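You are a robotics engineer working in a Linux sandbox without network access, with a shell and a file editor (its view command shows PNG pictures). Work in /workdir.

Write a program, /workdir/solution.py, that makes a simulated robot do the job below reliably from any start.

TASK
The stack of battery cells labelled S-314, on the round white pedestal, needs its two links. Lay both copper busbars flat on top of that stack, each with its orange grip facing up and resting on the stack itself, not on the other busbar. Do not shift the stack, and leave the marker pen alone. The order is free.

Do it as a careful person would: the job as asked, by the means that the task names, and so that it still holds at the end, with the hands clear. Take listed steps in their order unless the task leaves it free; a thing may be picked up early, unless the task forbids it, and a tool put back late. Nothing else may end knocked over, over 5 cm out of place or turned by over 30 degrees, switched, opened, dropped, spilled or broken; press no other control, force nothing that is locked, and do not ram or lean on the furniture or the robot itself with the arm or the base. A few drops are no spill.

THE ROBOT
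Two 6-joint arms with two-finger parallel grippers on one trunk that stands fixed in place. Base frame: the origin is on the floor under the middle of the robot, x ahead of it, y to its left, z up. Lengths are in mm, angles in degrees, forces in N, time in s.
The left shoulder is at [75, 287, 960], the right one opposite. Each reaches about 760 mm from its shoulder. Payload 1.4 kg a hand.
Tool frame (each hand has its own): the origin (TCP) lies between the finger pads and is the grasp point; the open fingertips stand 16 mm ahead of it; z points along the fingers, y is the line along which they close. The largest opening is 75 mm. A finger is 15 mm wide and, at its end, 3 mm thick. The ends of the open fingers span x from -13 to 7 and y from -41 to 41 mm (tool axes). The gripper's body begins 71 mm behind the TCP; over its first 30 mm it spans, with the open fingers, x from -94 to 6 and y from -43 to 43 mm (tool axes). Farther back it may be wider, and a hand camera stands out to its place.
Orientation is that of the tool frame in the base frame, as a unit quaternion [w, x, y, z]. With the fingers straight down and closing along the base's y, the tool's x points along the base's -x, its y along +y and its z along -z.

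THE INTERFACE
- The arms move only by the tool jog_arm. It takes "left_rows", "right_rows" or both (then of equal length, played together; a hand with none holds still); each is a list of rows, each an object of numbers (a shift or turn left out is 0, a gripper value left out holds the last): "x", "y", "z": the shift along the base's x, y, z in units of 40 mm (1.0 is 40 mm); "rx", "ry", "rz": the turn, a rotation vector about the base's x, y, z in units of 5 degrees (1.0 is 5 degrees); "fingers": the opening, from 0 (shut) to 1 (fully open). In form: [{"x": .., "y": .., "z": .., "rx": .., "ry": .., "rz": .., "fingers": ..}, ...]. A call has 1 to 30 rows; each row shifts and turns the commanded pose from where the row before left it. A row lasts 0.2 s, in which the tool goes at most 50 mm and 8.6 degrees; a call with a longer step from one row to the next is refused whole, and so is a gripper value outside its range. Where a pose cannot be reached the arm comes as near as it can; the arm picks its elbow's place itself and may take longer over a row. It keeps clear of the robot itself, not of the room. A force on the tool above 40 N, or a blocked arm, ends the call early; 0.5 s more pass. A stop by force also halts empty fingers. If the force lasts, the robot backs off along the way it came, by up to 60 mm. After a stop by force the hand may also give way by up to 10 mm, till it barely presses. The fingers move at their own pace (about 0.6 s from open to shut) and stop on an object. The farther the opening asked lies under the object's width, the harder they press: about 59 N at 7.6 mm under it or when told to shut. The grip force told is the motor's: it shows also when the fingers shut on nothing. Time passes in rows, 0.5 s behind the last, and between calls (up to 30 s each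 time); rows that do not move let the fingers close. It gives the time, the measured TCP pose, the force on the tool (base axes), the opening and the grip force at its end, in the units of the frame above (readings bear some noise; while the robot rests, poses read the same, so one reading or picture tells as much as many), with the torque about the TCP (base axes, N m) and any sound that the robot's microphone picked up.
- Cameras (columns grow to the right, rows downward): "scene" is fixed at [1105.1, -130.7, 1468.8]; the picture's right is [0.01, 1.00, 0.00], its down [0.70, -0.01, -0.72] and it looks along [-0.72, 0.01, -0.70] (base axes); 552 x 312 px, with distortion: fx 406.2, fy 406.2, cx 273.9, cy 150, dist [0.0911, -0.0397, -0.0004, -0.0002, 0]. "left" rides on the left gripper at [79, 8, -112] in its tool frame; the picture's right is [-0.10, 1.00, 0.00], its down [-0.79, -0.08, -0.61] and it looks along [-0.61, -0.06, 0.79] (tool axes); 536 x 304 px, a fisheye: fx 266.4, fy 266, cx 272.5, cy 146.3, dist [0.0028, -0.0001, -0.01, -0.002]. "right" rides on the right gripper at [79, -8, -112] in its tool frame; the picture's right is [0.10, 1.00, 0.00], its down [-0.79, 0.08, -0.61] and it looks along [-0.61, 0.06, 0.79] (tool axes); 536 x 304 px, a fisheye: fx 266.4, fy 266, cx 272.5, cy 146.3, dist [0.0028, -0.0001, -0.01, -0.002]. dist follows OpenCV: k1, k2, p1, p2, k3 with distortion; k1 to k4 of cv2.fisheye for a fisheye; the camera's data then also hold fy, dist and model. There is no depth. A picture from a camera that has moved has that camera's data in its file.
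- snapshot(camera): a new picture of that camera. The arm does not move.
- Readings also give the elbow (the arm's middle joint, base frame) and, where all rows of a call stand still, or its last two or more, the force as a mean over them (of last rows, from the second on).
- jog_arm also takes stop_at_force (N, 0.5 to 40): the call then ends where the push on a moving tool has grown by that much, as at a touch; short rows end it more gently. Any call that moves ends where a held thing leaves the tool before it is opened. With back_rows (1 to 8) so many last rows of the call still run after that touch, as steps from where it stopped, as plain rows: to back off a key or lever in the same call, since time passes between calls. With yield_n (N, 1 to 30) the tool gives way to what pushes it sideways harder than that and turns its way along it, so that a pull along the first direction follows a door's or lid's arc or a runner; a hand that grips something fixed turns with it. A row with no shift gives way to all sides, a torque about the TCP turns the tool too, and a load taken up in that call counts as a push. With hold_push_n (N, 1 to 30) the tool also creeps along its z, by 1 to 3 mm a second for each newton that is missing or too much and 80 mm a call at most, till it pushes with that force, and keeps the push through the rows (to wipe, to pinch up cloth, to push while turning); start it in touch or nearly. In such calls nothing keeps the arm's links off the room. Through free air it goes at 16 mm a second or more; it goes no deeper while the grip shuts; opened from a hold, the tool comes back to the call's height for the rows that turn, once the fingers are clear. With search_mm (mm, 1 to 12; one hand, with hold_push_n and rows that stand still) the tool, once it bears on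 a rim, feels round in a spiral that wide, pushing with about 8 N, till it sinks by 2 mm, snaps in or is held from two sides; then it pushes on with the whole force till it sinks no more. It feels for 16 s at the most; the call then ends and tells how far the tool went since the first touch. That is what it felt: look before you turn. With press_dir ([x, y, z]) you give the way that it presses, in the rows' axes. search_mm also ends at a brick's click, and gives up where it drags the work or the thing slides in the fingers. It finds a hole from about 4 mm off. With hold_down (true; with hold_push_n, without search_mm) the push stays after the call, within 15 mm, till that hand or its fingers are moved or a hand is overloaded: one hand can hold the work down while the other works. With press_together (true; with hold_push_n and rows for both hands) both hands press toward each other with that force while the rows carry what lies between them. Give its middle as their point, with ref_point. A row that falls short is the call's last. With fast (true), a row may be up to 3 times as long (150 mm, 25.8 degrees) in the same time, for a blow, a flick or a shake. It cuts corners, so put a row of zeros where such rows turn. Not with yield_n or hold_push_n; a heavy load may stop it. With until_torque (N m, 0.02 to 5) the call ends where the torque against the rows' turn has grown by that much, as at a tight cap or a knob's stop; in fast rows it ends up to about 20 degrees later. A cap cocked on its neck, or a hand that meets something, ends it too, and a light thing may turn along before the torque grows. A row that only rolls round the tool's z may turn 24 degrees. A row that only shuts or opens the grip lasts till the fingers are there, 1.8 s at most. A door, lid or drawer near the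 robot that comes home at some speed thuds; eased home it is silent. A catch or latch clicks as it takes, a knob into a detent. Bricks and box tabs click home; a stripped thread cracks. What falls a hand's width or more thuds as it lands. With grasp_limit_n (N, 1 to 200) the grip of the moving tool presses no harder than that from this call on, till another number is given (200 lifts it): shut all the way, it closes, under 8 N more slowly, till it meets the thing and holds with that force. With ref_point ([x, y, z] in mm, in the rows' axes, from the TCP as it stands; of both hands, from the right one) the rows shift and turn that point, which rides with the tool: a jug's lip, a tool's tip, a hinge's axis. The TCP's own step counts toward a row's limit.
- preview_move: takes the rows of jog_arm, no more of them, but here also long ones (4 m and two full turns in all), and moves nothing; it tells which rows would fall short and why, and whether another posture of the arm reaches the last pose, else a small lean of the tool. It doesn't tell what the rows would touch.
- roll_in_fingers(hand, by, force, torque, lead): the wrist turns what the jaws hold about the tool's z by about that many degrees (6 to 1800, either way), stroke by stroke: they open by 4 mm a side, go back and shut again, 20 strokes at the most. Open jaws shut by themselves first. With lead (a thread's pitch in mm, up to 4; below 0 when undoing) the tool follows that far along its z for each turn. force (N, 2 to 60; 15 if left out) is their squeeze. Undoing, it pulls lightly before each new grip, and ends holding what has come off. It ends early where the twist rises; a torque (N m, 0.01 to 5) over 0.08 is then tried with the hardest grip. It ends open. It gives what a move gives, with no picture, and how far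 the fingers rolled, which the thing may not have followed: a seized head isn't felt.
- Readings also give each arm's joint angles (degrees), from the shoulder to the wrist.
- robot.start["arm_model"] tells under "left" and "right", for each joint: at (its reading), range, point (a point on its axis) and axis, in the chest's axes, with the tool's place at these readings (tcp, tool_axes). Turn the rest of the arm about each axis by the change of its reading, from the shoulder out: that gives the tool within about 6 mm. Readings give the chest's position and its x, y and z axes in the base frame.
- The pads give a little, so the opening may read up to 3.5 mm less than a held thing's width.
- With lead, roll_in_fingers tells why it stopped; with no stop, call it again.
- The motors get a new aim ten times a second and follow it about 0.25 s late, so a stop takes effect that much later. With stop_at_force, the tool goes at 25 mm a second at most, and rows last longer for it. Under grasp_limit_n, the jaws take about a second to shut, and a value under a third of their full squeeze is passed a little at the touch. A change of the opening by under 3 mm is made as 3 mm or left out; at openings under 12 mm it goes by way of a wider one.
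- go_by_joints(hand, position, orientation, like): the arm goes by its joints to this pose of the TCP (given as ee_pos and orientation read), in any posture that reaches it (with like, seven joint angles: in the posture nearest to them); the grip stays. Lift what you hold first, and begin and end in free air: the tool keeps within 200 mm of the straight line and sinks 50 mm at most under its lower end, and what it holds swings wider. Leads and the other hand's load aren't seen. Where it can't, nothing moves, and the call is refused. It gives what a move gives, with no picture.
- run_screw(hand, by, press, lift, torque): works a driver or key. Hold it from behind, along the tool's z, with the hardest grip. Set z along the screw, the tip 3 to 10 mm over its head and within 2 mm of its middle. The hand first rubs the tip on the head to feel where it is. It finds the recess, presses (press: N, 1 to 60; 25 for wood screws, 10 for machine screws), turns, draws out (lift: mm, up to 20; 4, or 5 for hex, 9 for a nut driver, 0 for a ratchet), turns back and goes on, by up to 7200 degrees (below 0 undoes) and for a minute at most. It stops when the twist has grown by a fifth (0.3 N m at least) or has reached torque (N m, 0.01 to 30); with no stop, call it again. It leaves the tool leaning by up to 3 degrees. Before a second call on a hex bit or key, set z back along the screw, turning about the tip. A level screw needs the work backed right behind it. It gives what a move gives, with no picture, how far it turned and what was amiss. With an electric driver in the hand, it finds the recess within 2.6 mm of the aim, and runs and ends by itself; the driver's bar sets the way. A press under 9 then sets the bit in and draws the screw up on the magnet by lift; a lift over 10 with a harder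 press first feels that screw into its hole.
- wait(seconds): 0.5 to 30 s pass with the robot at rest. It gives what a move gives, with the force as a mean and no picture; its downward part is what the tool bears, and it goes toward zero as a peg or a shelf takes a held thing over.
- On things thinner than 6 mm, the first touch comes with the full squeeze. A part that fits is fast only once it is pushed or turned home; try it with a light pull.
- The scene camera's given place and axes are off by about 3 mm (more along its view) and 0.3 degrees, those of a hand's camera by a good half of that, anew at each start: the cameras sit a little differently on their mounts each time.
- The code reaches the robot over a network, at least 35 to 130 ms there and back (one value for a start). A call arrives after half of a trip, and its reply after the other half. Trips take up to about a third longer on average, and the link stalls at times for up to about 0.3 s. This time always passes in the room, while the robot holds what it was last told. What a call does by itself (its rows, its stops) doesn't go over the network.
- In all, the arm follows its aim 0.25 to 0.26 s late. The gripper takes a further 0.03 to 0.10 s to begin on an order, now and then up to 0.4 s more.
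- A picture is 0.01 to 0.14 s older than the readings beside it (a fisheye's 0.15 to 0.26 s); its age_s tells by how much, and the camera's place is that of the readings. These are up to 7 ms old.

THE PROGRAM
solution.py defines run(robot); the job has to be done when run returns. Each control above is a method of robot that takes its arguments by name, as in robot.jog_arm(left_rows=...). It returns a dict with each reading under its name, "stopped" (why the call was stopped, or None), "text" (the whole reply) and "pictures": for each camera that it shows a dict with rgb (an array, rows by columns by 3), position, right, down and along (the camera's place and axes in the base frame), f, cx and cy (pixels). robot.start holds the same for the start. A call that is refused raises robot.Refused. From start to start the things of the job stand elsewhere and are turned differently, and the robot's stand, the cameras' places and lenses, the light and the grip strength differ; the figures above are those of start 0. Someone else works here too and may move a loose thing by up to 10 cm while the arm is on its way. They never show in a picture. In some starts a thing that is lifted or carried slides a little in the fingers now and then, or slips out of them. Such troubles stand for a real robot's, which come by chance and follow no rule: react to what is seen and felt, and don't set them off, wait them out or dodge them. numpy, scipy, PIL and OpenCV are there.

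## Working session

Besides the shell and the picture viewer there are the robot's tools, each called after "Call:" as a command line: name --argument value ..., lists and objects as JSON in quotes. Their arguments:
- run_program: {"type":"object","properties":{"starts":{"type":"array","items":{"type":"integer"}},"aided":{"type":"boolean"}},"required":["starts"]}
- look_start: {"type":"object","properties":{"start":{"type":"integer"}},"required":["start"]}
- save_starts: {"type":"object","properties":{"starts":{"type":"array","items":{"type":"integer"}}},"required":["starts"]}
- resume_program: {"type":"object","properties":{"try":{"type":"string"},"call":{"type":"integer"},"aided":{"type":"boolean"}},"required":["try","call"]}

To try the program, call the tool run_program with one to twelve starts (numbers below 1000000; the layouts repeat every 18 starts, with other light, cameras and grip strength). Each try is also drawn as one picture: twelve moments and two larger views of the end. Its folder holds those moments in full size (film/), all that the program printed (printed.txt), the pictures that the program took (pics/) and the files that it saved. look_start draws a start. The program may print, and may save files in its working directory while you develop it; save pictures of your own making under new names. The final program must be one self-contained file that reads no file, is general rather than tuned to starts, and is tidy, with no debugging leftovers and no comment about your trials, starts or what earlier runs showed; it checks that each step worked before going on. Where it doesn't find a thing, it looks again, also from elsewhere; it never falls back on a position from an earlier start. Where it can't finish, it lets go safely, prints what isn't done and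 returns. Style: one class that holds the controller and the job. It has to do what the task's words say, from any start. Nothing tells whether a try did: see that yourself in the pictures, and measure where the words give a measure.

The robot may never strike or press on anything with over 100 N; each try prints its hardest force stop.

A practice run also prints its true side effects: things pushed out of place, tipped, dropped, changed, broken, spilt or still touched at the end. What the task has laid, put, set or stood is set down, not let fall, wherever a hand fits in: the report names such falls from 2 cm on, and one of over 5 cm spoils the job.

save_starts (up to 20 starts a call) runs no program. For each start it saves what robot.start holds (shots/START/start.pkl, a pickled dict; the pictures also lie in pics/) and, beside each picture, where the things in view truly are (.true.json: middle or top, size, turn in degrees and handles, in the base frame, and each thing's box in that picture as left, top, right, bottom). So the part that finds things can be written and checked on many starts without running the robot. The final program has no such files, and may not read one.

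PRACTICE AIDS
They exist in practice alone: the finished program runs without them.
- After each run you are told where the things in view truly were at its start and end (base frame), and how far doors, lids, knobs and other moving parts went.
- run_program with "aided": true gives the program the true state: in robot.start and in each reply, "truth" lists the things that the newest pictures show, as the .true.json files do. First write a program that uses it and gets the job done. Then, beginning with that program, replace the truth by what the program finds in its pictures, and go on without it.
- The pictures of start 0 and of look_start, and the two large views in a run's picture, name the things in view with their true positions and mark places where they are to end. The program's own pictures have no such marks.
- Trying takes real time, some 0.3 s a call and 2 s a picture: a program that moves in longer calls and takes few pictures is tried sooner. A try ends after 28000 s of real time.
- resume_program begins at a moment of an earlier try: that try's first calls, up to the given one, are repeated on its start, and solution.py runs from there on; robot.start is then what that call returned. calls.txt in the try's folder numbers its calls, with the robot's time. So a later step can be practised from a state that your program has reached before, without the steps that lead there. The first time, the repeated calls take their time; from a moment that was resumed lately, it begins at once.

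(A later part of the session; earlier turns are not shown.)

```bash
cd /workdir && head -32 runs/013_start4/printed.txt | cut -c1-165; echo; head -52 runs/013_start5/printed.txt | cut -c1-165
```

```text
6 survey stack [ 808.  -138.3] y45 [578.1  -7.8 770. ] y83 m0.09 s1.05 | [ 653.4 -213.5  770. ] y38 m0.08 s0.92 [655 -211 777 y-141 t0] [579 -5 777 y84 t0]
6 choose_grasp right ends=True cost 3 head 353 tilt 45 layer right [655 -211 777 y-141 t0] [579 -5 777 y84 t0]
13 sight d[ 3.8  6.8 -4.6] E[1.5 4.9 0. ] miss[-57.9  -4.5  42.3] m0.05 str432 [655 -211 777 y-141 t0] [579 -5 777 y84 t0]
15 sight d[ 3.7  4.6 -2.9] E[1.6 4.6 0.3] miss[-7.9  0.2 21.1] m0.08 str477 [655 -211 777 y-141 t0] [579 -5 777 y84 t0]
19 touch_down err [0.2 1.6 3.8] str476 [655 -211 777 y-141 t0] [581 -4 777 y84 t0]
19 sight d[ 5.8  5.4 -2.5] E[1.5 3.7 0.6] miss[-2.4  0.1  3.8] m0.10 str476 [655 -211 777 y-141 t0] [581 -4 777 y84 t0]
22 check_hold [ 8.1  1.3 22.5] rot[ 0.6 -1.6 -1.1] w42.9 [655 -211 777 y-141 t0] [579 -4 807 y84 t1]
Setback: stopped in row 7 (right hand): the held thing left the tool; the commanded pose is now the measured one.
31 survey stack [ 808.  -138.3] y45 [628.9 -37.6 770. ] y102 m0.09 s1.06 | [ 653.5 -213.5  770. ] y38 m0.08 s0.92 [655 -211 777 y-141 t0] [630 -34 777 y102 t0]
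31 choose_grasp right ends=True cost 0 head 372 tilt 45 layer right [655 -211 777 y-141 t0] [630 -34 777 y102 t0]
38 sight d[ 4.5  8.7 -4.3] E[1.6 5.1 0.5] miss[-60.6  -5.5  44.1] m0.04 str424 [655 -211 777 y-141 t0] [630 -34 777 y102 t0]
40 sight d[ 4.   5.3 -2.8] E[ 1.5  5.6 -0.2] miss[-6.   1.  23.8] m0.04 str490 [655 -211 777 y-141 t0] [630 -34 777 y102 t0]
44 touch_down err [3.3 0.7 4.6] str493 [655 -211 777 y-141 t0] [630 -34 777 y102 t0]
44 sight d[ 5.2  5.3 -1.9] E[ 1.4  4.5 -0.2] miss[ 2.5 -0.3  4.4] m0.04 str494 [655 -211 777 y-141 t0] [630 -34 777 y102 t0]
47 check_hold [12.4  1.  19. ] rot[ 0.1 -2.7 -1.6] w42.9 [655 -211 777 y-141 t0] [628 -35 809 y102 t1]
52 check_hold [13.3  0.9 17.9] rot[ 0.9 -2.5 -0.8] w42.9 [655 -211 777 y-141 t0] [785 -152 891 y119 t35]
52 hover [ 797.2 -144.5  861. ] y-60 tilt 78.0 cost 32 err [ -3.9  -3.3 -14.4] [655 -211 777 y-141 t0] [785 -152 891 y119 t35]
57 touch_down err [-0.6 -0.3  4.4] str503 [655 -211 777 y-141 t0] [789 -150 874 y120 t37]
57 correct 5.8 [-3.5 -3.6] m0.05 off [3.5 3.6 4.4] -1.7 tilt 78.0 [655 -211 777 y-141 t0] [789 -150 874 y120 t37]
64 touch_down err [-1.6 -0.7 -0.4] str505 [655 -211 777 y-141 t0] [791 -147 874 y118 t36]
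64 correct 2.2 [-1.2 -1.8] m0.05 off [4.7 5.4 4. ] -1.4 tilt 78.0 [655 -211 777 y-141 t0] [791 -147 874 y118 t36]
67 let_go  [655 -211 777 y-141 t0] [794 -146 868 y119 t0]
74 survey stack [ 807.8 -138.3] y45 [ 793.9 -149.   863.5] y119 m0.06 s1.16 mg11 | [ 653.4 -213.5  770. ] y38 m0.08 s0.92 [655 -211 777 y-141 t0] [794 -146 868 y119 
74 choose_grasp right ends=False cost 16 head 38 tilt 45 layer right [655 -211 777 y-141 t0] [794 -146 868 y119 t0]
80 sight d[11.  13.1 -7.5] E[ 0.5 -2.4  0.8] miss[-65.3  -2.2  54.1] m0.09 str421 [655 -211 777 y-141 t0] [794 -146 868 y119 t0]
83 sight d[ 9.  13.9 -5.6] E[ 1.8 -2.5  1.4] miss[-6.9 -3.3 18. ] m0.15 str453 [655 -211 777 y-141 t0] [794 -146 868 y119 t0]
87 touch_down err [ 3.  -0.8  7.6] str460 [655 -211 777 y-141 t0] [794 -146 868 y119 t0]
87 sight d[ 6.5 11.8 -5.8] E[3.9 1.5 2.6] miss[ 2.4 -2.8  7.7] m0.16 str459 [655 -211 777 y-141 t0] [794 -146 868 y119 t0]
88 sight d[ 8.1  9.  -5.3] E[ 2.  -3.   0.9] miss[-6.8  4.4 19.9] m0.15 str474 [655 -211 777 y-141 t0] [794 -146 868 y119 t0]
93 touch_down err [4.5 0.5 7.1] str456 [655 -211 777 y-141 t0] [794 -146 868 y119 t0]
93 sight d[ 6.8 11.  -5.3] E[3.8 1.2 2.7] miss[ 0.5 -5.3  7.4] m0.14 str457 [655 -211 777 y-141 t0] [794 -146 868 y119 t0]
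94 sight d[ 8.  12.1 -5.9] E[ 2.3 -3.1  1.4] miss[-9.3  1.6 21. ] m0.15 str472 [655 -211 777 y-141 t0] [794 -146 868 y119 t0]

6 survey stack [784.9 -45.4] y-135 [504.9  48.5 770. ] y58 m0.08 s1.03 | [668.1  53.9 770. ] y22 m0.06 s1.11 [670 50 777 y23 t0] [508 44 777 y-121 t0]
6 choose_grasp left ends=True cost 14 head 328 tilt 45 layer right [670 50 777 y23 t0] [508 44 777 y-121 t0]
12 sight d[  0.3  -2.9 -13. ] E[-2.8  5.8  1.5] miss[-60.2   0.2  51.7] m0.19 str303 [670 50 777 y23 t0] [508 44 777 y-121 t0]
14 sight d[ 3.  -1.9 -8.5] E[-3.3  6.5  0.7] miss[-8.4 -4.3 21.9] m0.10 str372 [670 50 777 y23 t0] [508 44 777 y-121 t0]
19 touch_down err [ 0.4 -2.  -0.2] str379 [670 50 777 y23 t0] [509 44 777 y-122 t0]
19 sight d[ 4.3 -2.2 -7.1] E[-2.8  5.   0.7] miss[ 1.1 -0.6 -0.4] m0.18 str377 [670 50 777 y23 t0] [509 44 777 y-122 t0]
22 check_hold [ 7.4  0.  17.7] rot[-2.6 -3.5  2.4] w42.9 [670 50 777 y23 t0] [504 44 808 y-122 t1]
25 check_hold [ 7.5  0.9 17.8] rot[-2.3 -0.6  2.6] w42.9 [670 50 777 y23 t0] [531 27 807 y-97 t2]
25 hover [540.  28. 770.] y264 tilt None cost 12 err [-3.   2.4 -5. ] [670 50 777 y23 t0] [531 27 807 y-97 t2]
31 touch_down err [-0.1 -0.5  1.8] str396 [670 50 777 y23 t0] [533 22 780 y-97 t6]
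34 let_go  [670 50 777 y23 t0] [534 22 777 y-97 t0]
40 survey stack [784.9 -45.4] y-135 [531.2  25.8 770. ] y83 m0.09 s1.03 | [668.1  53.9 770. ] y22 m0.06 s1.11 [670 50 777 y23 t0] [534 22 777 y-97 t0]
40 choose_grasp right ends=True cost 5 head 353 tilt 45 layer right [670 50 777 y23 t0] [534 22 777 y-97 t0]
Setback: something has been moved.
54 survey stack [784.9 -45.4] y-135 [510.3 -66.3 770. ] y83 m0.10 s1.01 | [668.1  53.9 770. ] y22 m0.06 s1.11 [670 50 777 y23 t0] [514 -69 777 y-97 t0]
54 choose_grasp right ends=True cost 3 head 353 tilt 45 layer right [670 50 777 y23 t0] [514 -69 777 y-97 t0]
60 sight d[ 6.  -8.5 -6. ] E[-2.8  5.2  1.6] miss[-62.1   7.6  45.3] m0.04 str346 [670 50 777 y23 t0] [514 -69 777 y-97 t0]
63 sight d[ 5.9 -9.  -4.8] E[-2.6  5.9  1.5] miss[-8.2 -1.4 24.1] m0.04 str392 [670 50 777 y23 t0] [514 -69 777 y-97 t0]
66 touch_down err [0.6 2.2 2.7] str396 [670 50 777 y23 t0] [514 -69 777 y-96 t0]
66 sight d[ 6.8 -7.1 -4.2] E[-2.7  4.9  1.7] miss[0.2 1.1 2.9] m0.05 str396 [670 50 777 y23 t0] [514 -69 777 y-96 t0]
70 check_hold [10.   0.5 20. ] rot[-2.4 -3.9  0.9] w42.9 [670 50 777 y23 t0] [512 -70 808 y-96 t1]
75 check_hold [10.9  0.3 18.3] rot[-1.9 -3.9  1.4] w42.9 [670 50 777 y23 t0] [757 -59 901 y-57 t38]
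75 hover [774.7 -52.6 861. ] y-55 tilt 78.0 cost 22 err [-2.6 -1.5 -9.3] [670 50 777 y23 t0] [757 -59 901 y-57 t38]
80 touch_down err [-2.3  0.5 -1.5] str499 [670 50 777 y23 t0] [757 -58 874 y-56 t37]
80 correct 12.5 [-12.5   1.2] m0.05 off [12.5 -1.2 -1.5] 2.8 tilt 78.0 [670 50 777 y23 t0] [757 -58 874 y-56 t37]
87 touch_down err [-2.1  0.9 -0.1] str507 [670 50 777 y23 t0] [769 -59 875 y-53 t43]
87 correct 0.8 [-0.9  0.4] m0.07 off [13.5 -1.6 -1.6] 2.8 tilt 82.0 [670 50 777 y23 t0] [769 -59 875 y-53 t43]
90 let_go  [670 50 777 y23 t0] [773 -56 868 y-53 t0]
98 survey stack [784.7 -45.5] y-135 [771.9 -53.  863.5] y126 m0.06 s1.18 mg10 | [668.1  53.9 770. ] y22 m0.06 s1.11 [670 50 777 y23 t0] [773 -56 868 y-53 t0]
98 choose_grasp right ends=False cost 51 head 22 tilt 49 layer right [670 50 777 y23 t0] [773 -56 868 y-53 t0]
105 sight d[ 19.4   0.5 -13.8] E[-1.2 -0.   1.3] miss[-68.    8.4  55.8] m0.08 str447 [670 50 777 y23 t0] [773 -56 868 y-53 t0]
107 sight d[20.7  1.  -9.2] E[-0.9  0.1  0.9] miss[-10.1   0.1  14.1] m0.12 str503 [670 50 777 y23 t0] [773 -56 868 y-53 t0]
111 touch_down err [3.4 2.8 9. ] str505 [670 50 777 y23 t0] [773 -56 868 y-53 t0]
111 sight d[18.9  2.8 -6.9] E[-0.7  1.4  1.2] miss[ 3.1 -1.   6.1] m0.13 str508 [670 50 777 y23 t0] [773 -56 868 y-53 t0]
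114 check_hold [-4.8  0.2 44.8] rot[-66.8   5.7 -58.5] w23.8 [667 49 807 y23 t1] [773 -56 868 y-53 t0]
117 check_hold [-2.  -0.7 39.2] rot[-65.6   6.2 -58.7] w23.8 [561 -70 807 y-12 t1] [773 -56 868 y-53 t0]
117 hover [580. -72. 770.] y348 tilt None cost 18 err [-9.1  0.2 -4.8] [561 -70 807 y-12 t1] [773 -56 868 y-53 t0]
124 touch_down err [0.8 0.6 1. ] str389 [571 -67 778 y-11 t3] [773 -56 868 y-53 t0]
127 let_go  [571 -67 777 y-11 t0] [773 -56 868 y-53 t0]
133 survey stack [784.8 -45.5] y-135 [771.9 -53.1 863.5] y126 m0.06 s1.18 mg10 | [567.7 -64.5 770. ] y170 m0.09 s1.03 [571 -67 777 y-11 t0] [773 -56 868 y-53 t0]
133 choose_grasp right ends=True cost 8 head 440 tilt 45 layer right [571 -67 777 y-11 t0] [773 -56 868 y-53 t0]
139 sight d[ 4.7 -1.5 -7.9] E[-0.1  4.7  1. ] miss[-51.7   4.9  47.3] m0.14 str458 [571 -67 777 y-11 t0] [773 -56 868 y-53 t0]
141 sight d[ 6.4 -1.1 -5.7] E[0.2 4.7 1.8] miss[-6.3  2.5 20.3] m0.16 str484 [571 -67 777 y-11 t0] [773 -56 868 y-53 t0]
145 touch_down err [ 4.5 -0.6  3. ] str485 [571 -67 777 y-11 t0] [773 -56 868 y-53 t0]
145 sight d[ 6.4 -0.7 -5.4] E[ 0.2 -0.3  3.4] miss[-0.6 -5.1  3.2] m0.26 str486 [571 -67 777 y-11 t0] [773 -56 868 y-53 t0]
149 check_hold [10.7 -0.2 19.4] rot[-0.8  1.9 -0.3] w42.9 [574 -68 809 y-10 t1] [773 -56 868 y-53 t0]
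Setback: stopped in row 5 (right hand): the held thing left the tool; the commanded pose is now the measured one.
157 survey stack [784.8 -45.5] y-135 [771.8 -53.1 863.5] y126 m0.06 s1.18 mg10 | [579.3 -49.7 770. ] y-5 m0.08 s1.04 [582 -53 777 y-6 t0] [773 -56 868 y-53 t0]
157 choose_grasp right ends=False cost 17 head -5 tilt 45 layer right [582 -53 777 y-6 t0] [773 -56 868 y-53 t0]
163 sight d[12.3 -8.4 -9.8] E[-1.6 -0.6  0.1] miss[-62.1   6.7  55. ] m0.11 str403 [582 -53 777 y-6 t0] [773 -56 868 y-53 t0]
166 sight d[13.4 -7.7 -8.2] E[-4.1 -0.8 -1.1] miss[-10.   -1.9  19.5] m0.13 str435 [582 -53 777 y-6 t0] [773 -56 868 y-53 t0]
170 touch_down err [2.2 1.  7.5] str446 [582 -53 777 y-6 t0] [773 -56 868 y-53 t0]
```

```bash
cd /workdir && ls runs/013_start5/pics | grep png | tr '\n' ' ' | cut -c1-900; echo; grep -n snapshot runs/013_start5/calls.txt | awk '$2>100 && $2<116'; grep -n snapshot runs/013_start4/calls.txt | awk '$2>76 && $2<90'
```

```text
000_left.png 000_right.png 000_scene.png 004_scene.png 007_scene.png 008_left.png 010_left.png 016_left.png 020_left.png 022_left.png 023_scene.png 034_scene.png 037_scene.png 041_scene.png 044_scene.png 045_right.png 047_right.png 052_right.png 055_right.png 058_right.png 059_scene.png 066_scene.png 074_scene.png 080_scene.png 083_scene.png 084_right.png 086_right.png 091_right.png 094_right.png 097_right.png 098_scene.png 110_scene.png 112_scene.png 113_right.png 115_right.png 119_right.png 123_right.png 127_scene.png 129_scene.png 130_right.png 132_right.png 136_right.png 138_right.png 143_right.png 146_right.png 149_right.png 150_scene.png 161_scene.png 163_scene.png 164_right.png 166_right.png 170_right.png 173_right.png 176_right.png 177_scene.png 183_scene.png 192_scene.png 196_scene.png 

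68:68 104.7 s snapshot
69:69 105.0 s snapshot
71:71 107.4 s snapshot
75:75 110.9 s snapshot
78:78 113.9 s snapshot
53:53 80.4 s snapshot
54:54 80.6 s snapshot
56:56 82.9 s snapshot
60:60 86.6 s snapshot
62:62 88.1 s snapshot
```

```bash
cd /workdir && cat src/0_head.py src/1_geom.py src/2_vision.py
```

```text
"""Lay both copper busbars flat, grip up, on the cell stack on the pedestal.

The scene camera finds the pedestal, the stack, the busbars and the pen, and
checks each laying; the hand cameras guide each grasp.  The stack can stand at
the very end of the arms' reach, so the hand works leaning forward and holds a
busbar by the ends of its grip.  A busbar that the laying arm cannot take that
way is first set down on the pedestal where it can.

Lengths are in mm and angles in degrees.  A busbar's pose is that of the middle
of its underside, with x along it and z through its grip.
"""
from types import SimpleNamespace as Record

import cv2
import numpy as np
from scipy.spatial.transform import Rotation

HANDS = ("left", "right")
UP = np.array([0.0, 0.0, 1.0])

# The work.
PEDESTAL_Z = 770.0
PEDESTAL_RINGS = (187.0, 265.0, 358.0)      # steel ring inside, outside, rim
PEDESTAL_RADIUS = PEDESTAL_RINGS[2]
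STACK_HALF = np.array([75.0, 60.0])
CELL_Z, TERMINAL_Z = 861.0, 866.0           # a raised row of terminals runs across each end of the top
STACK_Z = (CELL_Z + TERMINAL_Z) / 2
TERMINAL_ROW = (44.5, 66.5)                 # from the stack's middle
BAR_HALF = np.array([45.0, 12.5])
GRIP_HALF = np.array([22.0, 12.5])
BAR_HEIGHT = 14.0
TAB_HEIGHT = 2.5
PEN_HEIGHT = 20.0
HOUSING = Record(offset=np.array([-190.0, 390.0, 0.0]), yaw=17.0, half=(215.0, 85.0), top=960.0)    # by the pedestal

# The arms.  Joints: swing, shoulder, elbow, wrist pitch, wrist yaw, roll.
FOOT = {"left": np.array([60.0, 300.0, 960.0]), "right": np.array([60.0, -300.0, 960.0])}
SHOULDER_OUT, UPPER_ARM, FOREARM, FOREARM_KINK, WRIST_LINK = 20.0, 264.0, 252.24, 13.76, 74.0
WRIST_TO_TCP = np.array([44.0, 0.0, 166.3])
JOINT_LOW = np.array([-120.0, -60.0, 2.0, -85.0, -80.0, -112.0])
JOINT_HIGH = np.array([120.0, 115.0, 165.0, 86.0, 80.0, 112.0])
LONGEST_STRETCH = 509.0                     # shoulder to wrist, the elbow still a little bent
FINGERS_DOWN = np.diag([-1.0, 1.0, -1.0])
FINGERTIP = np.array([7.0, 0.0, 16.0])      # its lower corner, in the tool frame
FULL_OPENING = 75.0
CRUISE_Z = 1000.0                           # an empty hand travels above everything
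HEADROOM = 35.0                             # a loaded one this far above what it passes


def turn(axes, angles):
    """Rotation matrices for intrinsic turns; angles may carry leading axes."""
    angles = np.asarray(angles, float)
    lead = angles.shape if len(axes) == 1 else angles.shape[:-1]
    flat = Rotation.from_euler(axes, angles.reshape(-1, len(axes)), degrees=True)
    return flat.as_matrix().reshape(*lead, 3, 3)


def rotation_vector(R):
    return Rotation.from_matrix(R).as_rotvec(degrees=True)


def from_rotation_vector(v):
    return Rotation.from_rotvec(v, degrees=True).as_matrix()


def lean(heading, tilt):
    """Tool axes with the fingers leaning by tilt from straight down toward heading."""
    return turn("ZY", np.stack(np.broadcast_arrays(heading, -np.asarray(tilt)), -1)) @ FINGERS_DOWN


def bearing(v):
    return np.degrees(np.arctan2(v[..., 1], v[..., 0]))


def direction(angle):
    a = np.radians(angle)
    return np.stack([np.cos(a), np.sin(a), 0 * a], -1)


def wrap(angle, period=360.0):
    return (angle + period / 2) % period - period / 2


def box(half_x, half_y, z0, z1):
    return np.array([[a * half_x, b * half_y, z] for a in (-1, 1) for b in (-1, 1) for z in (z0, z1)])


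def carried(points, p, R):
    """Where points that ride with the poses p, R are."""
    return p[..., None, :] + points @ np.swapaxes(R, -1, -2)


def box_distance(points, centre, yaw, half, top):
    """Signed distance of points from an upright box that reaches up to top."""
    d, e = points - centre, direction(yaw)
    u = np.abs(d[..., 0] * e[..., 0] + d[..., 1] * e[..., 1]) - half[0]
    v = np.abs(d[..., 1] * e[..., 0] - d[..., 0] * e[..., 1]) - half[1]
    w = points[..., 2] - top
    outside = np.sqrt(np.maximum(u, 0) ** 2 + np.maximum(v, 0) ** 2 + np.maximum(w, 0) ** 2)
    return outside + np.minimum(np.maximum(np.maximum(u, v), w), 0)


def inverse_kinematics(hand, p, R):
    """Joint angles for tool poses, and the shoulder-to-wrist stretch they need."""
    wrist = p - R @ WRIST_TO_TCP - FOOT[hand]
    swing = bearing(wrist)
    Q = turn("Z", -swing) @ R @ FINGERS_DOWN
    pitch = np.arctan2(-Q[..., 0, 2], Q[..., 2, 2])
    yaw = np.arcsin(np.clip(-Q[..., 1, 2], -1, 1))
    roll = np.arctan2(Q[..., 1, 0], Q[..., 1, 1])
    out = np.hypot(wrist[..., 0], wrist[..., 1]) - SHOULDER_OUT - WRIST_LINK * np.sin(pitch)
    up = wrist[..., 2] + WRIST_LINK * np.cos(pitch)
    stretch = np.hypot(out, up)
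    span = np.clip(stretch, 100.0, LONGEST_STRETCH)
    bend = np.arccos((span ** 2 - UPPER_ARM ** 2 - FOREARM ** 2) / (2 * UPPER_ARM * FOREARM))
    shoulder = np.arctan2(out, up) - np.arctan2(FOREARM * np.sin(bend), UPPER_ARM + FOREARM * np.cos(bend))
    shoulder, elbow, pitch = np.degrees(shoulder), np.degrees(bend) + FOREARM_KINK, np.degrees(pitch)
    joints = [swing, shoulder, elbow, 180 - pitch - shoulder - elbow, np.degrees(yaw), np.degrees(roll)]
    return np.stack(joints, -1), stretch


def forward_kinematics(hand, q):
    pitch = 180 - q[1] - q[2] - q[3]
    a = np.radians([q[1], q[1] + q[2] - FOREARM_KINK, 180 - pitch])
    links = np.array([UPPER_ARM, FOREARM, WRIST_LINK])
    wrist = FOOT[hand] + (SHOULDER_OUT + links @ np.sin(a)) * direction(q[0]) + (links @ np.cos(a)) * UP
    R = turn("Z", q[0]) @ turn("YXZ", [-pitch, q[4], q[5]]) @ FINGERS_DOWN
    return wrist + R @ WRIST_TO_TCP, R


def make_view(picture):
    """A picture with its camera model and a map of how orange each pixel is."""
    u, _, vt = np.linalg.svd(np.array([picture["right"], picture["down"], picture["along"]], float))
    rgb = np.ascontiguousarray(picture["rgb"])[..., :3]
    light = rgb.astype(np.float32)
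    grey = light.mean(2)
    neutral = light[(grey > np.median(grey)) & (light.max(2) < 250)]
    if len(neutral) > 100:
        light /= np.median(neutral / neutral.mean(1, keepdims=True), 0)
    level = np.percentile(grey, 85)
    r, g, b = np.log(light + 0.06 * level).transpose(2, 0, 1)
    return Record(
        rgb=rgb, grey=grey, level=level, covered=np.zeros(grey.shape, bool),
        orange=np.minimum(r - b, 3 * np.minimum(r - g, g - b)), blue=b - r,
        position=np.array(picture["position"], float), axes=u @ vt,
        K=np.array([[picture["f"], 0, picture["cx"]], [0, picture.get("fy", picture["f"]), picture["cy"]], [0, 0, 1.0]]),
        dist=np.array(picture.get("dist", np.zeros(5)), float), fisheye=picture.get("model") == "fisheye")


def project(view, points):
    """Pixels of points; those the lens cannot see land far outside the picture."""
    x, y, z = np.moveaxis((points - view.position) @ view.axes.T, -1, 0)
    k, radius = view.dist, np.hypot(x, y) + 1e-9
    angle = np.arctan2(radius, z)
    if view.fisheye:
        s = angle ** 2
        gain = angle * (1 + s * (k[0] + s * (k[1] + s * (k[2] + s * k[3])))) / radius
        u, v = x * gain, y * gain
    else:
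        x, y = x / np.maximum(z, 1e-6), y / np.maximum(z, 1e-6)
        s = x * x + y * y
        gain = 1 + s * (k[0] + s * (k[1] + s * k[4]))
        u = x * gain + 2 * k[2] * x * y + k[3] * (s + 2 * x * x)
        v = y * gain + 2 * k[3] * x * y + k[2] * (s + 2 * y * y)
    pixels = np.stack([u * view.K[0, 0] + view.K[0, 2], v * view.K[1, 1] + view.K[1, 2]], -1)
    return np.where((angle < (1.35 if view.fisheye else 0.85))[..., None], pixels, -1e4)


def in_picture(view, pixels, border=0.0):
    height, width = view.grey.shape
    return np.all((pixels >= border) & (pixels <= np.array([width, height]) - 1 - border), -1)


def rays(view, pixels):
    undistort = cv2.fisheye.undistortPoints if view.fisheye else cv2.undistortPoints
    flat = undistort(np.asarray(pixels, float).reshape(-1, 1, 2), view.K, view.dist).reshape(-1, 2)
    d = np.c_[flat, np.ones(len(flat))] @ view.axes
    return d / np.linalg.norm(d, axis=1, keepdims=True)


def on_plane(view, pixels, z):
    """Where the rays of these pixels meet the level plane z."""
    d = rays(view, pixels)
    return view.position + d * ((z - view.position[2]) / np.minimum(d[:, 2], -1e-3))[:, None]


def sample(view, image, points):
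    """The image's values at a 2-D array of points, and which of them are in view."""
    pixels = project(view, points).astype(np.float32)
    values = cv2.remap(image.astype(np.float32), pixels, None, cv2.INTER_LINEAR, borderMode=cv2.BORDER_REPLICATE)
    return values, in_picture(view, pixels)


def level_grid(centre, half, cell, z):
    steps = np.arange(-half, half + cell / 2, cell)
    x, y = np.meshgrid(centre[0] + steps, centre[1] + steps)
    return np.stack([x, y, np.full_like(x, z)], -1)


def outline_mask(view, points):
    """The pixels that the convex hull of these points covers."""
    mask = np.zeros(view.grey.shape, np.uint8)
    pixels = project(view, points)
    pixels = pixels[pixels[:, 0] > -1e3]
    if len(pixels) > 2:
        cv2.fillConvexPoly(mask, cv2.convexHull(np.round(pixels).astype(np.int32)), 1)
    return mask > 0


def grow(mask, pixels):
    return cv2.dilate(mask.astype(np.uint8), np.ones((2 * pixels + 1,) * 2)) > 0


def minimise(residuals, x, steps, rounds):
    """Damped Gauss-Newton with finite differences; gives the solution and its cost."""
    r, damping = residuals(x), 1e-3
    for _ in range(rounds):
        J = np.stack([residuals(x + d) - r for d in np.diag(steps)], 1)
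        H, g = J.T @ J, J.T @ r
        for _ in range(5):
            move = -np.linalg.solve(H + np.diag(damping * np.diag(H) + 1e-9), g)
            trial = residuals(x + move * steps)
            if trial @ trial < r @ r:
                x, r, damping = x + move * steps, trial, damping / 5
                break
            damping *= 8
        else:
            break
        if np.abs(move).max() < 0.2:
            break
    return x, float(r @ r)


def find_pedestal(view):
    """The middle of the pedestal: edges vote for it at the radii of its circles."""
    cell = 4.0
    grid = level_grid((700.0, 0.0), 700.0, cell, PEDESTAL_Z)
    image, seen = sample(view, np.log(view.grey + 10), grid)
    image = cv2.GaussianBlur(image, (0, 0), 1.2)
    gx, gy = cv2.Sobel(image, cv2.CV_32F, 1, 0), cv2.Sobel(image, cv2.CV_32F, 0, 1)
    strength = np.hypot(gx, gy) * cv2.erode(seen.astype(np.uint8), np.ones((7, 7)))
    rows, cols = np.nonzero(strength > 0.12)
    normal = np.c_[gx[rows, cols], gy[rows, cols]] / strength[rows, cols, None]
    score = np.ones_like(image)
    for radius, signs in zip(PEDESTAL_RINGS, ((1,), (-1,), (1, -1))):
        votes = np.zeros_like(image)
        for sign in signs:
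            at = np.round(np.c_[cols, rows] + sign * normal * radius / cell).astype(int)
            at = at[np.all((at >= 0) & (at < len(image)), 1)]
            np.add.at(votes, (at[:, 1], at[:, 0]), 1)
        score *= cv2.GaussianBlur(votes, (0, 0), 2.0) + 0.2
    best = np.unravel_index(np.argmax(score), score.shape)
    return grid[best] if score[best] > 5 else None


def stack_pattern(u, v, soft):
    """Brightness (0 to 1) of the stack's top: terminals, links and vents on black."""
    def patch(cu, cv, half_u, half_v):
        return 0.5 - 0.5 * np.tanh(np.maximum(np.abs(u - cu) - half_u, np.abs(v - cv) - half_v) / soft)
    patches = [(0, cv, 10.5, 6) for cv in (-40.5, -13.5, 13.5, 40.5)]
    patches += [(-55.5, -27, 11, 23), (-55.5, 27, 11, 23), (55.5, 0, 11, 23), (55.5, -40.5, 11, 9.5), (55.5, 40.5, 11, 9.5)]
    return np.max([patch(*p) for p in patches], 0)


def stack_image(view):
    """Brightness for matching the stack's top, and the pixels that nothing covers."""
    return np.minimum(view.rgb.min(2), 0.8 * view.level).astype(np.float32), ~grow(view.orange > 0.3, 1) & ~view.covered


def fit_stack(view, p, yaw):
    """Refine the stack's place and turn; the result's score is a correlation."""
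    image, uncovered = stack_image(view)
    u, v = np.meshgrid(np.arange(-70, 70.1, 2.0), np.arange(-50, 50.1, 2.0))
    flat = np.stack([u, v, 0 * u], -1)
    origin = np.array([p[0], p[1], STACK_Z])

    def points(x):
        return origin + [x[0], x[1], 0] + flat @ turn("Z", yaw + x[2]).T

    def normalised(a):
        a = a - a.mean()
        return a / (np.linalg.norm(a) + 1e-9)

    x, cost = np.zeros(3), 2.0
    for blur, soft in ((1.5, 4.0), (0.6, 2.0)):
        free, seen = sample(view, uncovered, points(x))
        use = seen & (free > 0.5)
        if use.mean() < 0.3:
            return None
        smooth, wanted = cv2.GaussianBlur(image, (0, 0), blur), normalised(stack_pattern(u, v, soft)[use])
        x, cost = minimise(lambda x: normalised(sample(view, smooth, points(x))[0][use]) - wanted, x, np.full(3, 0.4), 12)
    return Record(p=np.array([p[0] + x[0], p[1] + x[1], STACK_Z]), yaw=wrap(yaw + x[2]), score=1 - cost / 2)


def find_stack(view, centre, radius):
    """Search a level picture of the top's height for the stack's pattern."""
    cell, half = 4.0, 22
    grid = level_grid(centre, radius + half * cell, cell, STACK_Z)
    image, uncovered = stack_image(view)
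    image, seen = sample(view, cv2.GaussianBlur(image, (0, 0), 0.8), grid)
    seen = (seen & (sample(view, uncovered, grid)[0] > 0.5)).astype(np.float32)
    image = image / view.level * seen
    inner = grid[half:-half, half:-half]
    allowed = np.linalg.norm(inner[..., :2] - centre[:2], axis=-1) <= radius
    offsets = level_grid((0.0, 0.0), half * cell, cell, 0.0)
    found = []
    for yaw in range(0, 360, 6):
        u, v, _ = np.moveaxis(offsets @ turn("Z", yaw), -1, 0)
        inside = ((np.abs(u) < 72) & (np.abs(v) < 52)).astype(np.float32)
        pattern = stack_pattern(u, v, 3.5).astype(np.float32) * inside
        n, a, aa, b, bb, ab = (cv2.matchTemplate(i, k, cv2.TM_CCORR) for i, k in (
            (seen, inside), (image, inside), (image ** 2, inside), (seen, pattern), (seen, pattern ** 2), (image, pattern)))
        n = np.maximum(n, 1)
        score = (ab - a * b / n) / np.sqrt(np.maximum((aa - a * a / n) * (bb - b * b / n), 0) + 1)
        score *= allowed * np.clip(n / inside.sum() / 0.6, 0, 1)
        best = np.unravel_index(np.argmax(score), score.shape)
        found.append((score[best], yaw, inner[best]))
    fits = [fit_stack(view, p, yaw) for _, yaw, p in sorted(found, key=lambda f: -f[0])[:5]]
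    return max((f for f in fits if f is not None and f.score > 0.7), key=lambda f: f.score, default=None)


def stack_mask(view, stack):
    return outline_mask(view, stack.p + box(*STACK_HALF, PEDESTAL_Z - STACK_Z, 3) @ turn("Z", stack.yaw).T)


def find_pen(view, pedestal, stack):
    """A box round the marker pen: from its blue cap to where its blue end shows or may be hidden."""
    hidden = grow(stack_mask(view, stack), 3) | view.covered
    blue = cv2.GaussianBlur(view.blue, (0, 0), 0.7) * ~hidden
    count, labels = cv2.connectedComponents((blue > 0.4).astype(np.uint8))
    blobs = [on_plane(view, np.argwhere(labels == i)[:, ::-1], PEDESTAL_Z + PEN_HEIGHT / 2) for i in range(1, count)]
    blobs = [b for b in blobs if len(b) >= 12 and np.linalg.norm(b.mean(0) - pedestal) < PEDESTAL_RADIUS - 25]
    if not blobs:
        return None
    blob = max(blobs, key=len)
    cap, top = blob.mean(0), PEDESTAL_Z + PEN_HEIGHT
    along, aside = bearing(np.linalg.svd(blob - cap, full_matrices=False)[2][0]), np.arange(-20, 21, 2)
    yaws = along + np.array([aside, aside + 180])
    ends = (cap + np.arange(90, 121, 2.0)[:, None, None] * direction(yaws.ravel()))
    values, in_view = sample(view, np.where(hidden, 0.2, blue), ends)
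    score = np.where(in_view, values, 0.2).max(0).reshape(2, -1) - 0.002 * np.abs(aside)
    if np.ptp(score.max(1)) < 0.06:
        return Record(cap=cap, p=cap, yaw=along, half=(115.0, 14.0), top=top)
    yaw = yaws.flat[score.argmax()]
    return Record(cap=cap, p=cap + 45 * direction(yaw), yaw=yaw, half=(70.0, 11.0), top=top)


PLATE_SHAPE = box(*BAR_HALF, 0, TAB_HEIGHT)
GRIP_SHAPE = np.vstack([box(*GRIP_HALF - (0, 1.2), 0, BAR_HEIGHT - 1.5), box(*GRIP_HALF - (1.2, 0), 0, BAR_HEIGHT - 1.5),
                        box(*GRIP_HALF - 2.5, 0, BAR_HEIGHT)])


def bar_mask(view, bar):
    return outline_mask(view, bar.p + PLATE_SHAPE @ bar.R.T) | outline_mask(view, bar.p + GRIP_SHAPE @ bar.R.T)


def fit_bar(view, p, R, slack, hidden, others=()):
    """Fit a busbar's outline to the orange pixels, starting from the pose p, R.

    slack tells how far each of three shifts and three turns (base axes) may
    be expected to go; zero holds it.  Pixels in hidden count only if orange,
    those of the other busbars not at all.
    """
    slack = np.asarray(slack, float)
    free = slack > 0
    size = view.K[0, 0] / np.linalg.norm(p - view.position)
    region = outline_mask(view, p + box(66, 34, -14, 28) @ R.T)
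    for other in others:
        region &= ~grow(bar_mask(view, other), int(np.ceil(2 * size)))
    core = view.orange[region & (view.orange > 0.6)]
    if len(core) < 60 * size ** 2:
        return None
    strength = np.percentile(core, 70)
    ahead = (p - view.position) / np.linalg.norm(p - view.position)
    side = np.cross(ahead, view.axes[1])
    side /= np.linalg.norm(side)
    facing = np.array([side, np.cross(ahead, side), ahead])

    def flatten(vectors):
        c = vectors @ facing.T
        return (c[:, :2] / c[:, 2:] * view.K[0, 0]).astype(np.float32)

    def pose(x):
        full = np.zeros(6)
        full[free] = x
        return p + full[:3], from_rotation_vector(full[3:]) @ R

    def cover(corners, soft):
        hull = cv2.convexHull(flatten(corners - view.position))[:, 0]
        edge = np.roll(hull, -1, 0) - hull
        normal = edge[:, ::-1] * np.float32([1, -1]) / (np.linalg.norm(edge, axis=1, keepdims=True) + 1e-9)
        return 0.5 - 0.5 * np.tanh((normal @ spots.T - (normal * hull).sum(1)[:, None]).max(0) / soft)

    def differences(x, soft):
        at, axes = pose(x)
        grip = cover(at + GRIP_SHAPE @ axes.T, soft)
        whole = np.maximum(grip, cover(at + PLATE_SHAPE @ axes.T, soft))
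        return np.r_[(whole - is_bar) * counts, (grip - is_grip) * counts]

    x = np.zeros(free.sum())
    for soft in (max(4 * size, 2.0), max(1.5 * size, 1.2), 0.8):
        stride = max(1, int(soft / 1.5), int(size / 1.2))
        rows, cols = (stride * i for i in np.nonzero(region[::stride, ::stride]))
        spots = flatten(rays(view, np.c_[cols, rows]))
        value = view.orange[rows, cols] / strength
        is_bar, is_grip = np.clip((value - 0.08) / 0.2, 0, 1), np.clip((value - 0.5) / 0.3, 0, 1)
        counts = 1.0 - (hidden[rows, cols] & (is_bar < 0.5))
        prior = 2.0 * np.sqrt(size) / stride / slack[free]
        x, cost = minimise(lambda x: np.r_[differences(x, soft), prior * x], x, np.full(len(x), 0.2), 10)
    at, axes = pose(x)
    area = is_bar.sum() + is_grip.sum()
    whole_area = len(rows) and (cover(at + PLATE_SHAPE @ axes.T, soft) * counts).sum() * stride ** 2
    full_area = cv2.contourArea(cv2.convexHull(flatten(at + PLATE_SHAPE @ axes.T - view.position)))
    return Record(p=at, R=axes, yaw=float(bearing(axes[:, 0])), misfit=cost / max(area, 1.0),
                  seen=whole_area / max(full_area, 1.0))


def margin_on_stack(stack, points):
    """How far inside the edge of the stack's top these points lie."""
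    return -box_distance(points, stack.p, stack.yaw, STACK_HALF, np.inf)


def locate_bar(view, p, R, slack, hidden, others=()):
    """Fit a busbar that is expected near the pose p, R, also from the orange patches next to it."""
    middle = p + R[:, 2] * BAR_HEIGHT / 2
    distance = np.linalg.norm(middle - view.position)
    orange = view.orange > 0.8
    for other in others:
        orange &= ~grow(bar_mask(view, other), 1)
    _, _, stats, centres = cv2.connectedComponentsWithStats(orange.astype(np.uint8))
    centres = centres[1:][stats[1:, cv2.CC_STAT_AREA] > 150 * (view.K[0, 0] / distance) ** 2]
    shifts = []
    if len(centres):
        seen_at = view.position + distance * rays(view, centres) if slack[2] else on_plane(view, centres, middle[2])
        shifts = sorted((s for s in seen_at - middle if np.linalg.norm(s) < 2.5 * slack[0]), key=np.linalg.norm)[:2]
    best = None
    for shift in shifts + [np.zeros(3)]:
        bar = fit_bar(view, p + shift, R, slack, hidden, others)
        if bar and np.linalg.norm(bar.p - p) < 2.5 * slack[0] and bar.misfit < (best.misfit if best else 0.5):
            best = bar
        if best and best.misfit < 0.15:
            break
    return best


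def find_bars(view, pedestal, stack):
    """The busbars on the stack and on the pedestal: orange pixels vote for a pose, which is then fitted."""
    probes = np.array([(x, y, 7, 1.0) for x in (-18, -6, 6, 18) for y in (-9, 0, 9)]
                      + [(x, y, 2, 1.0) for x in (-40, -30, 30, 40) for y in (-7, 7)]
                      + [(x, y, 7, -0.5) for x in (-36, -12, 12, 36) for y in (-22, 22)])
    top = outline_mask(view, stack.p + box(*STACK_HALF - 4, 0, 0) @ turn("Z", stack.yaw).T)
    hidden = {STACK_Z: view.covered, PEDESTAL_Z: stack_mask(view, stack) | view.covered}
    unexplained = np.clip(cv2.GaussianBlur(view.orange, (0, 0), 0.6) / 0.7, 0, 1.3) * ~view.covered

    def vote(z):
        image = unexplained * (top if z == STACK_Z else ~top)
        pixels = np.argwhere(image > 0.9)[:, ::-1]
        spots = on_plane(view, pixels, z + 7) if len(pixels) else np.zeros((0, 3))
        spots[:, 2] = z
        spots = spots[np.linalg.norm((spots - pedestal)[:, :2], axis=1) < PEDESTAL_RADIUS]
        spots, best = spots[::len(spots) // 500 + 1], None
        for R in turn("Z", np.arange(0, 180, 15.0)) if len(spots) else ():
            score = sample(view, image, spots[:, None] + probes[:, :3] @ R.T)[0] @ probes[:, 3]
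            if score.max() > (best.score if best else 6):
                best = Record(score=score.max(), p=spots[score.argmax()], R=R)
        return best

    def fit(bar, others):
        return fit_bar(view, bar.p, bar.R, (30, 30, 0, 0, 0, 60), hidden[bar.p[2]], others)

    bars = []
    for z in (STACK_Z,) * 2 + (PEDESTAL_Z,) * 4:
        seed = vote(z) if len(bars) < 2 else None
        if seed:
            bar = fit(seed, bars) or seed
            unexplained[grow(bar_mask(view, bar), 2)] = 0
            if bar is not seed and np.linalg.norm((bar.p - pedestal)[:2]) < PEDESTAL_RADIUS:
                bars.append(bar)
    for i in (0, 1, 0) if len(bars) == 2 else ():
        bars[i] = fit(bars[i], [bars[1 - i]]) or bars[i]
    return [bar for bar in bars if bar.misfit < 0.5]
```

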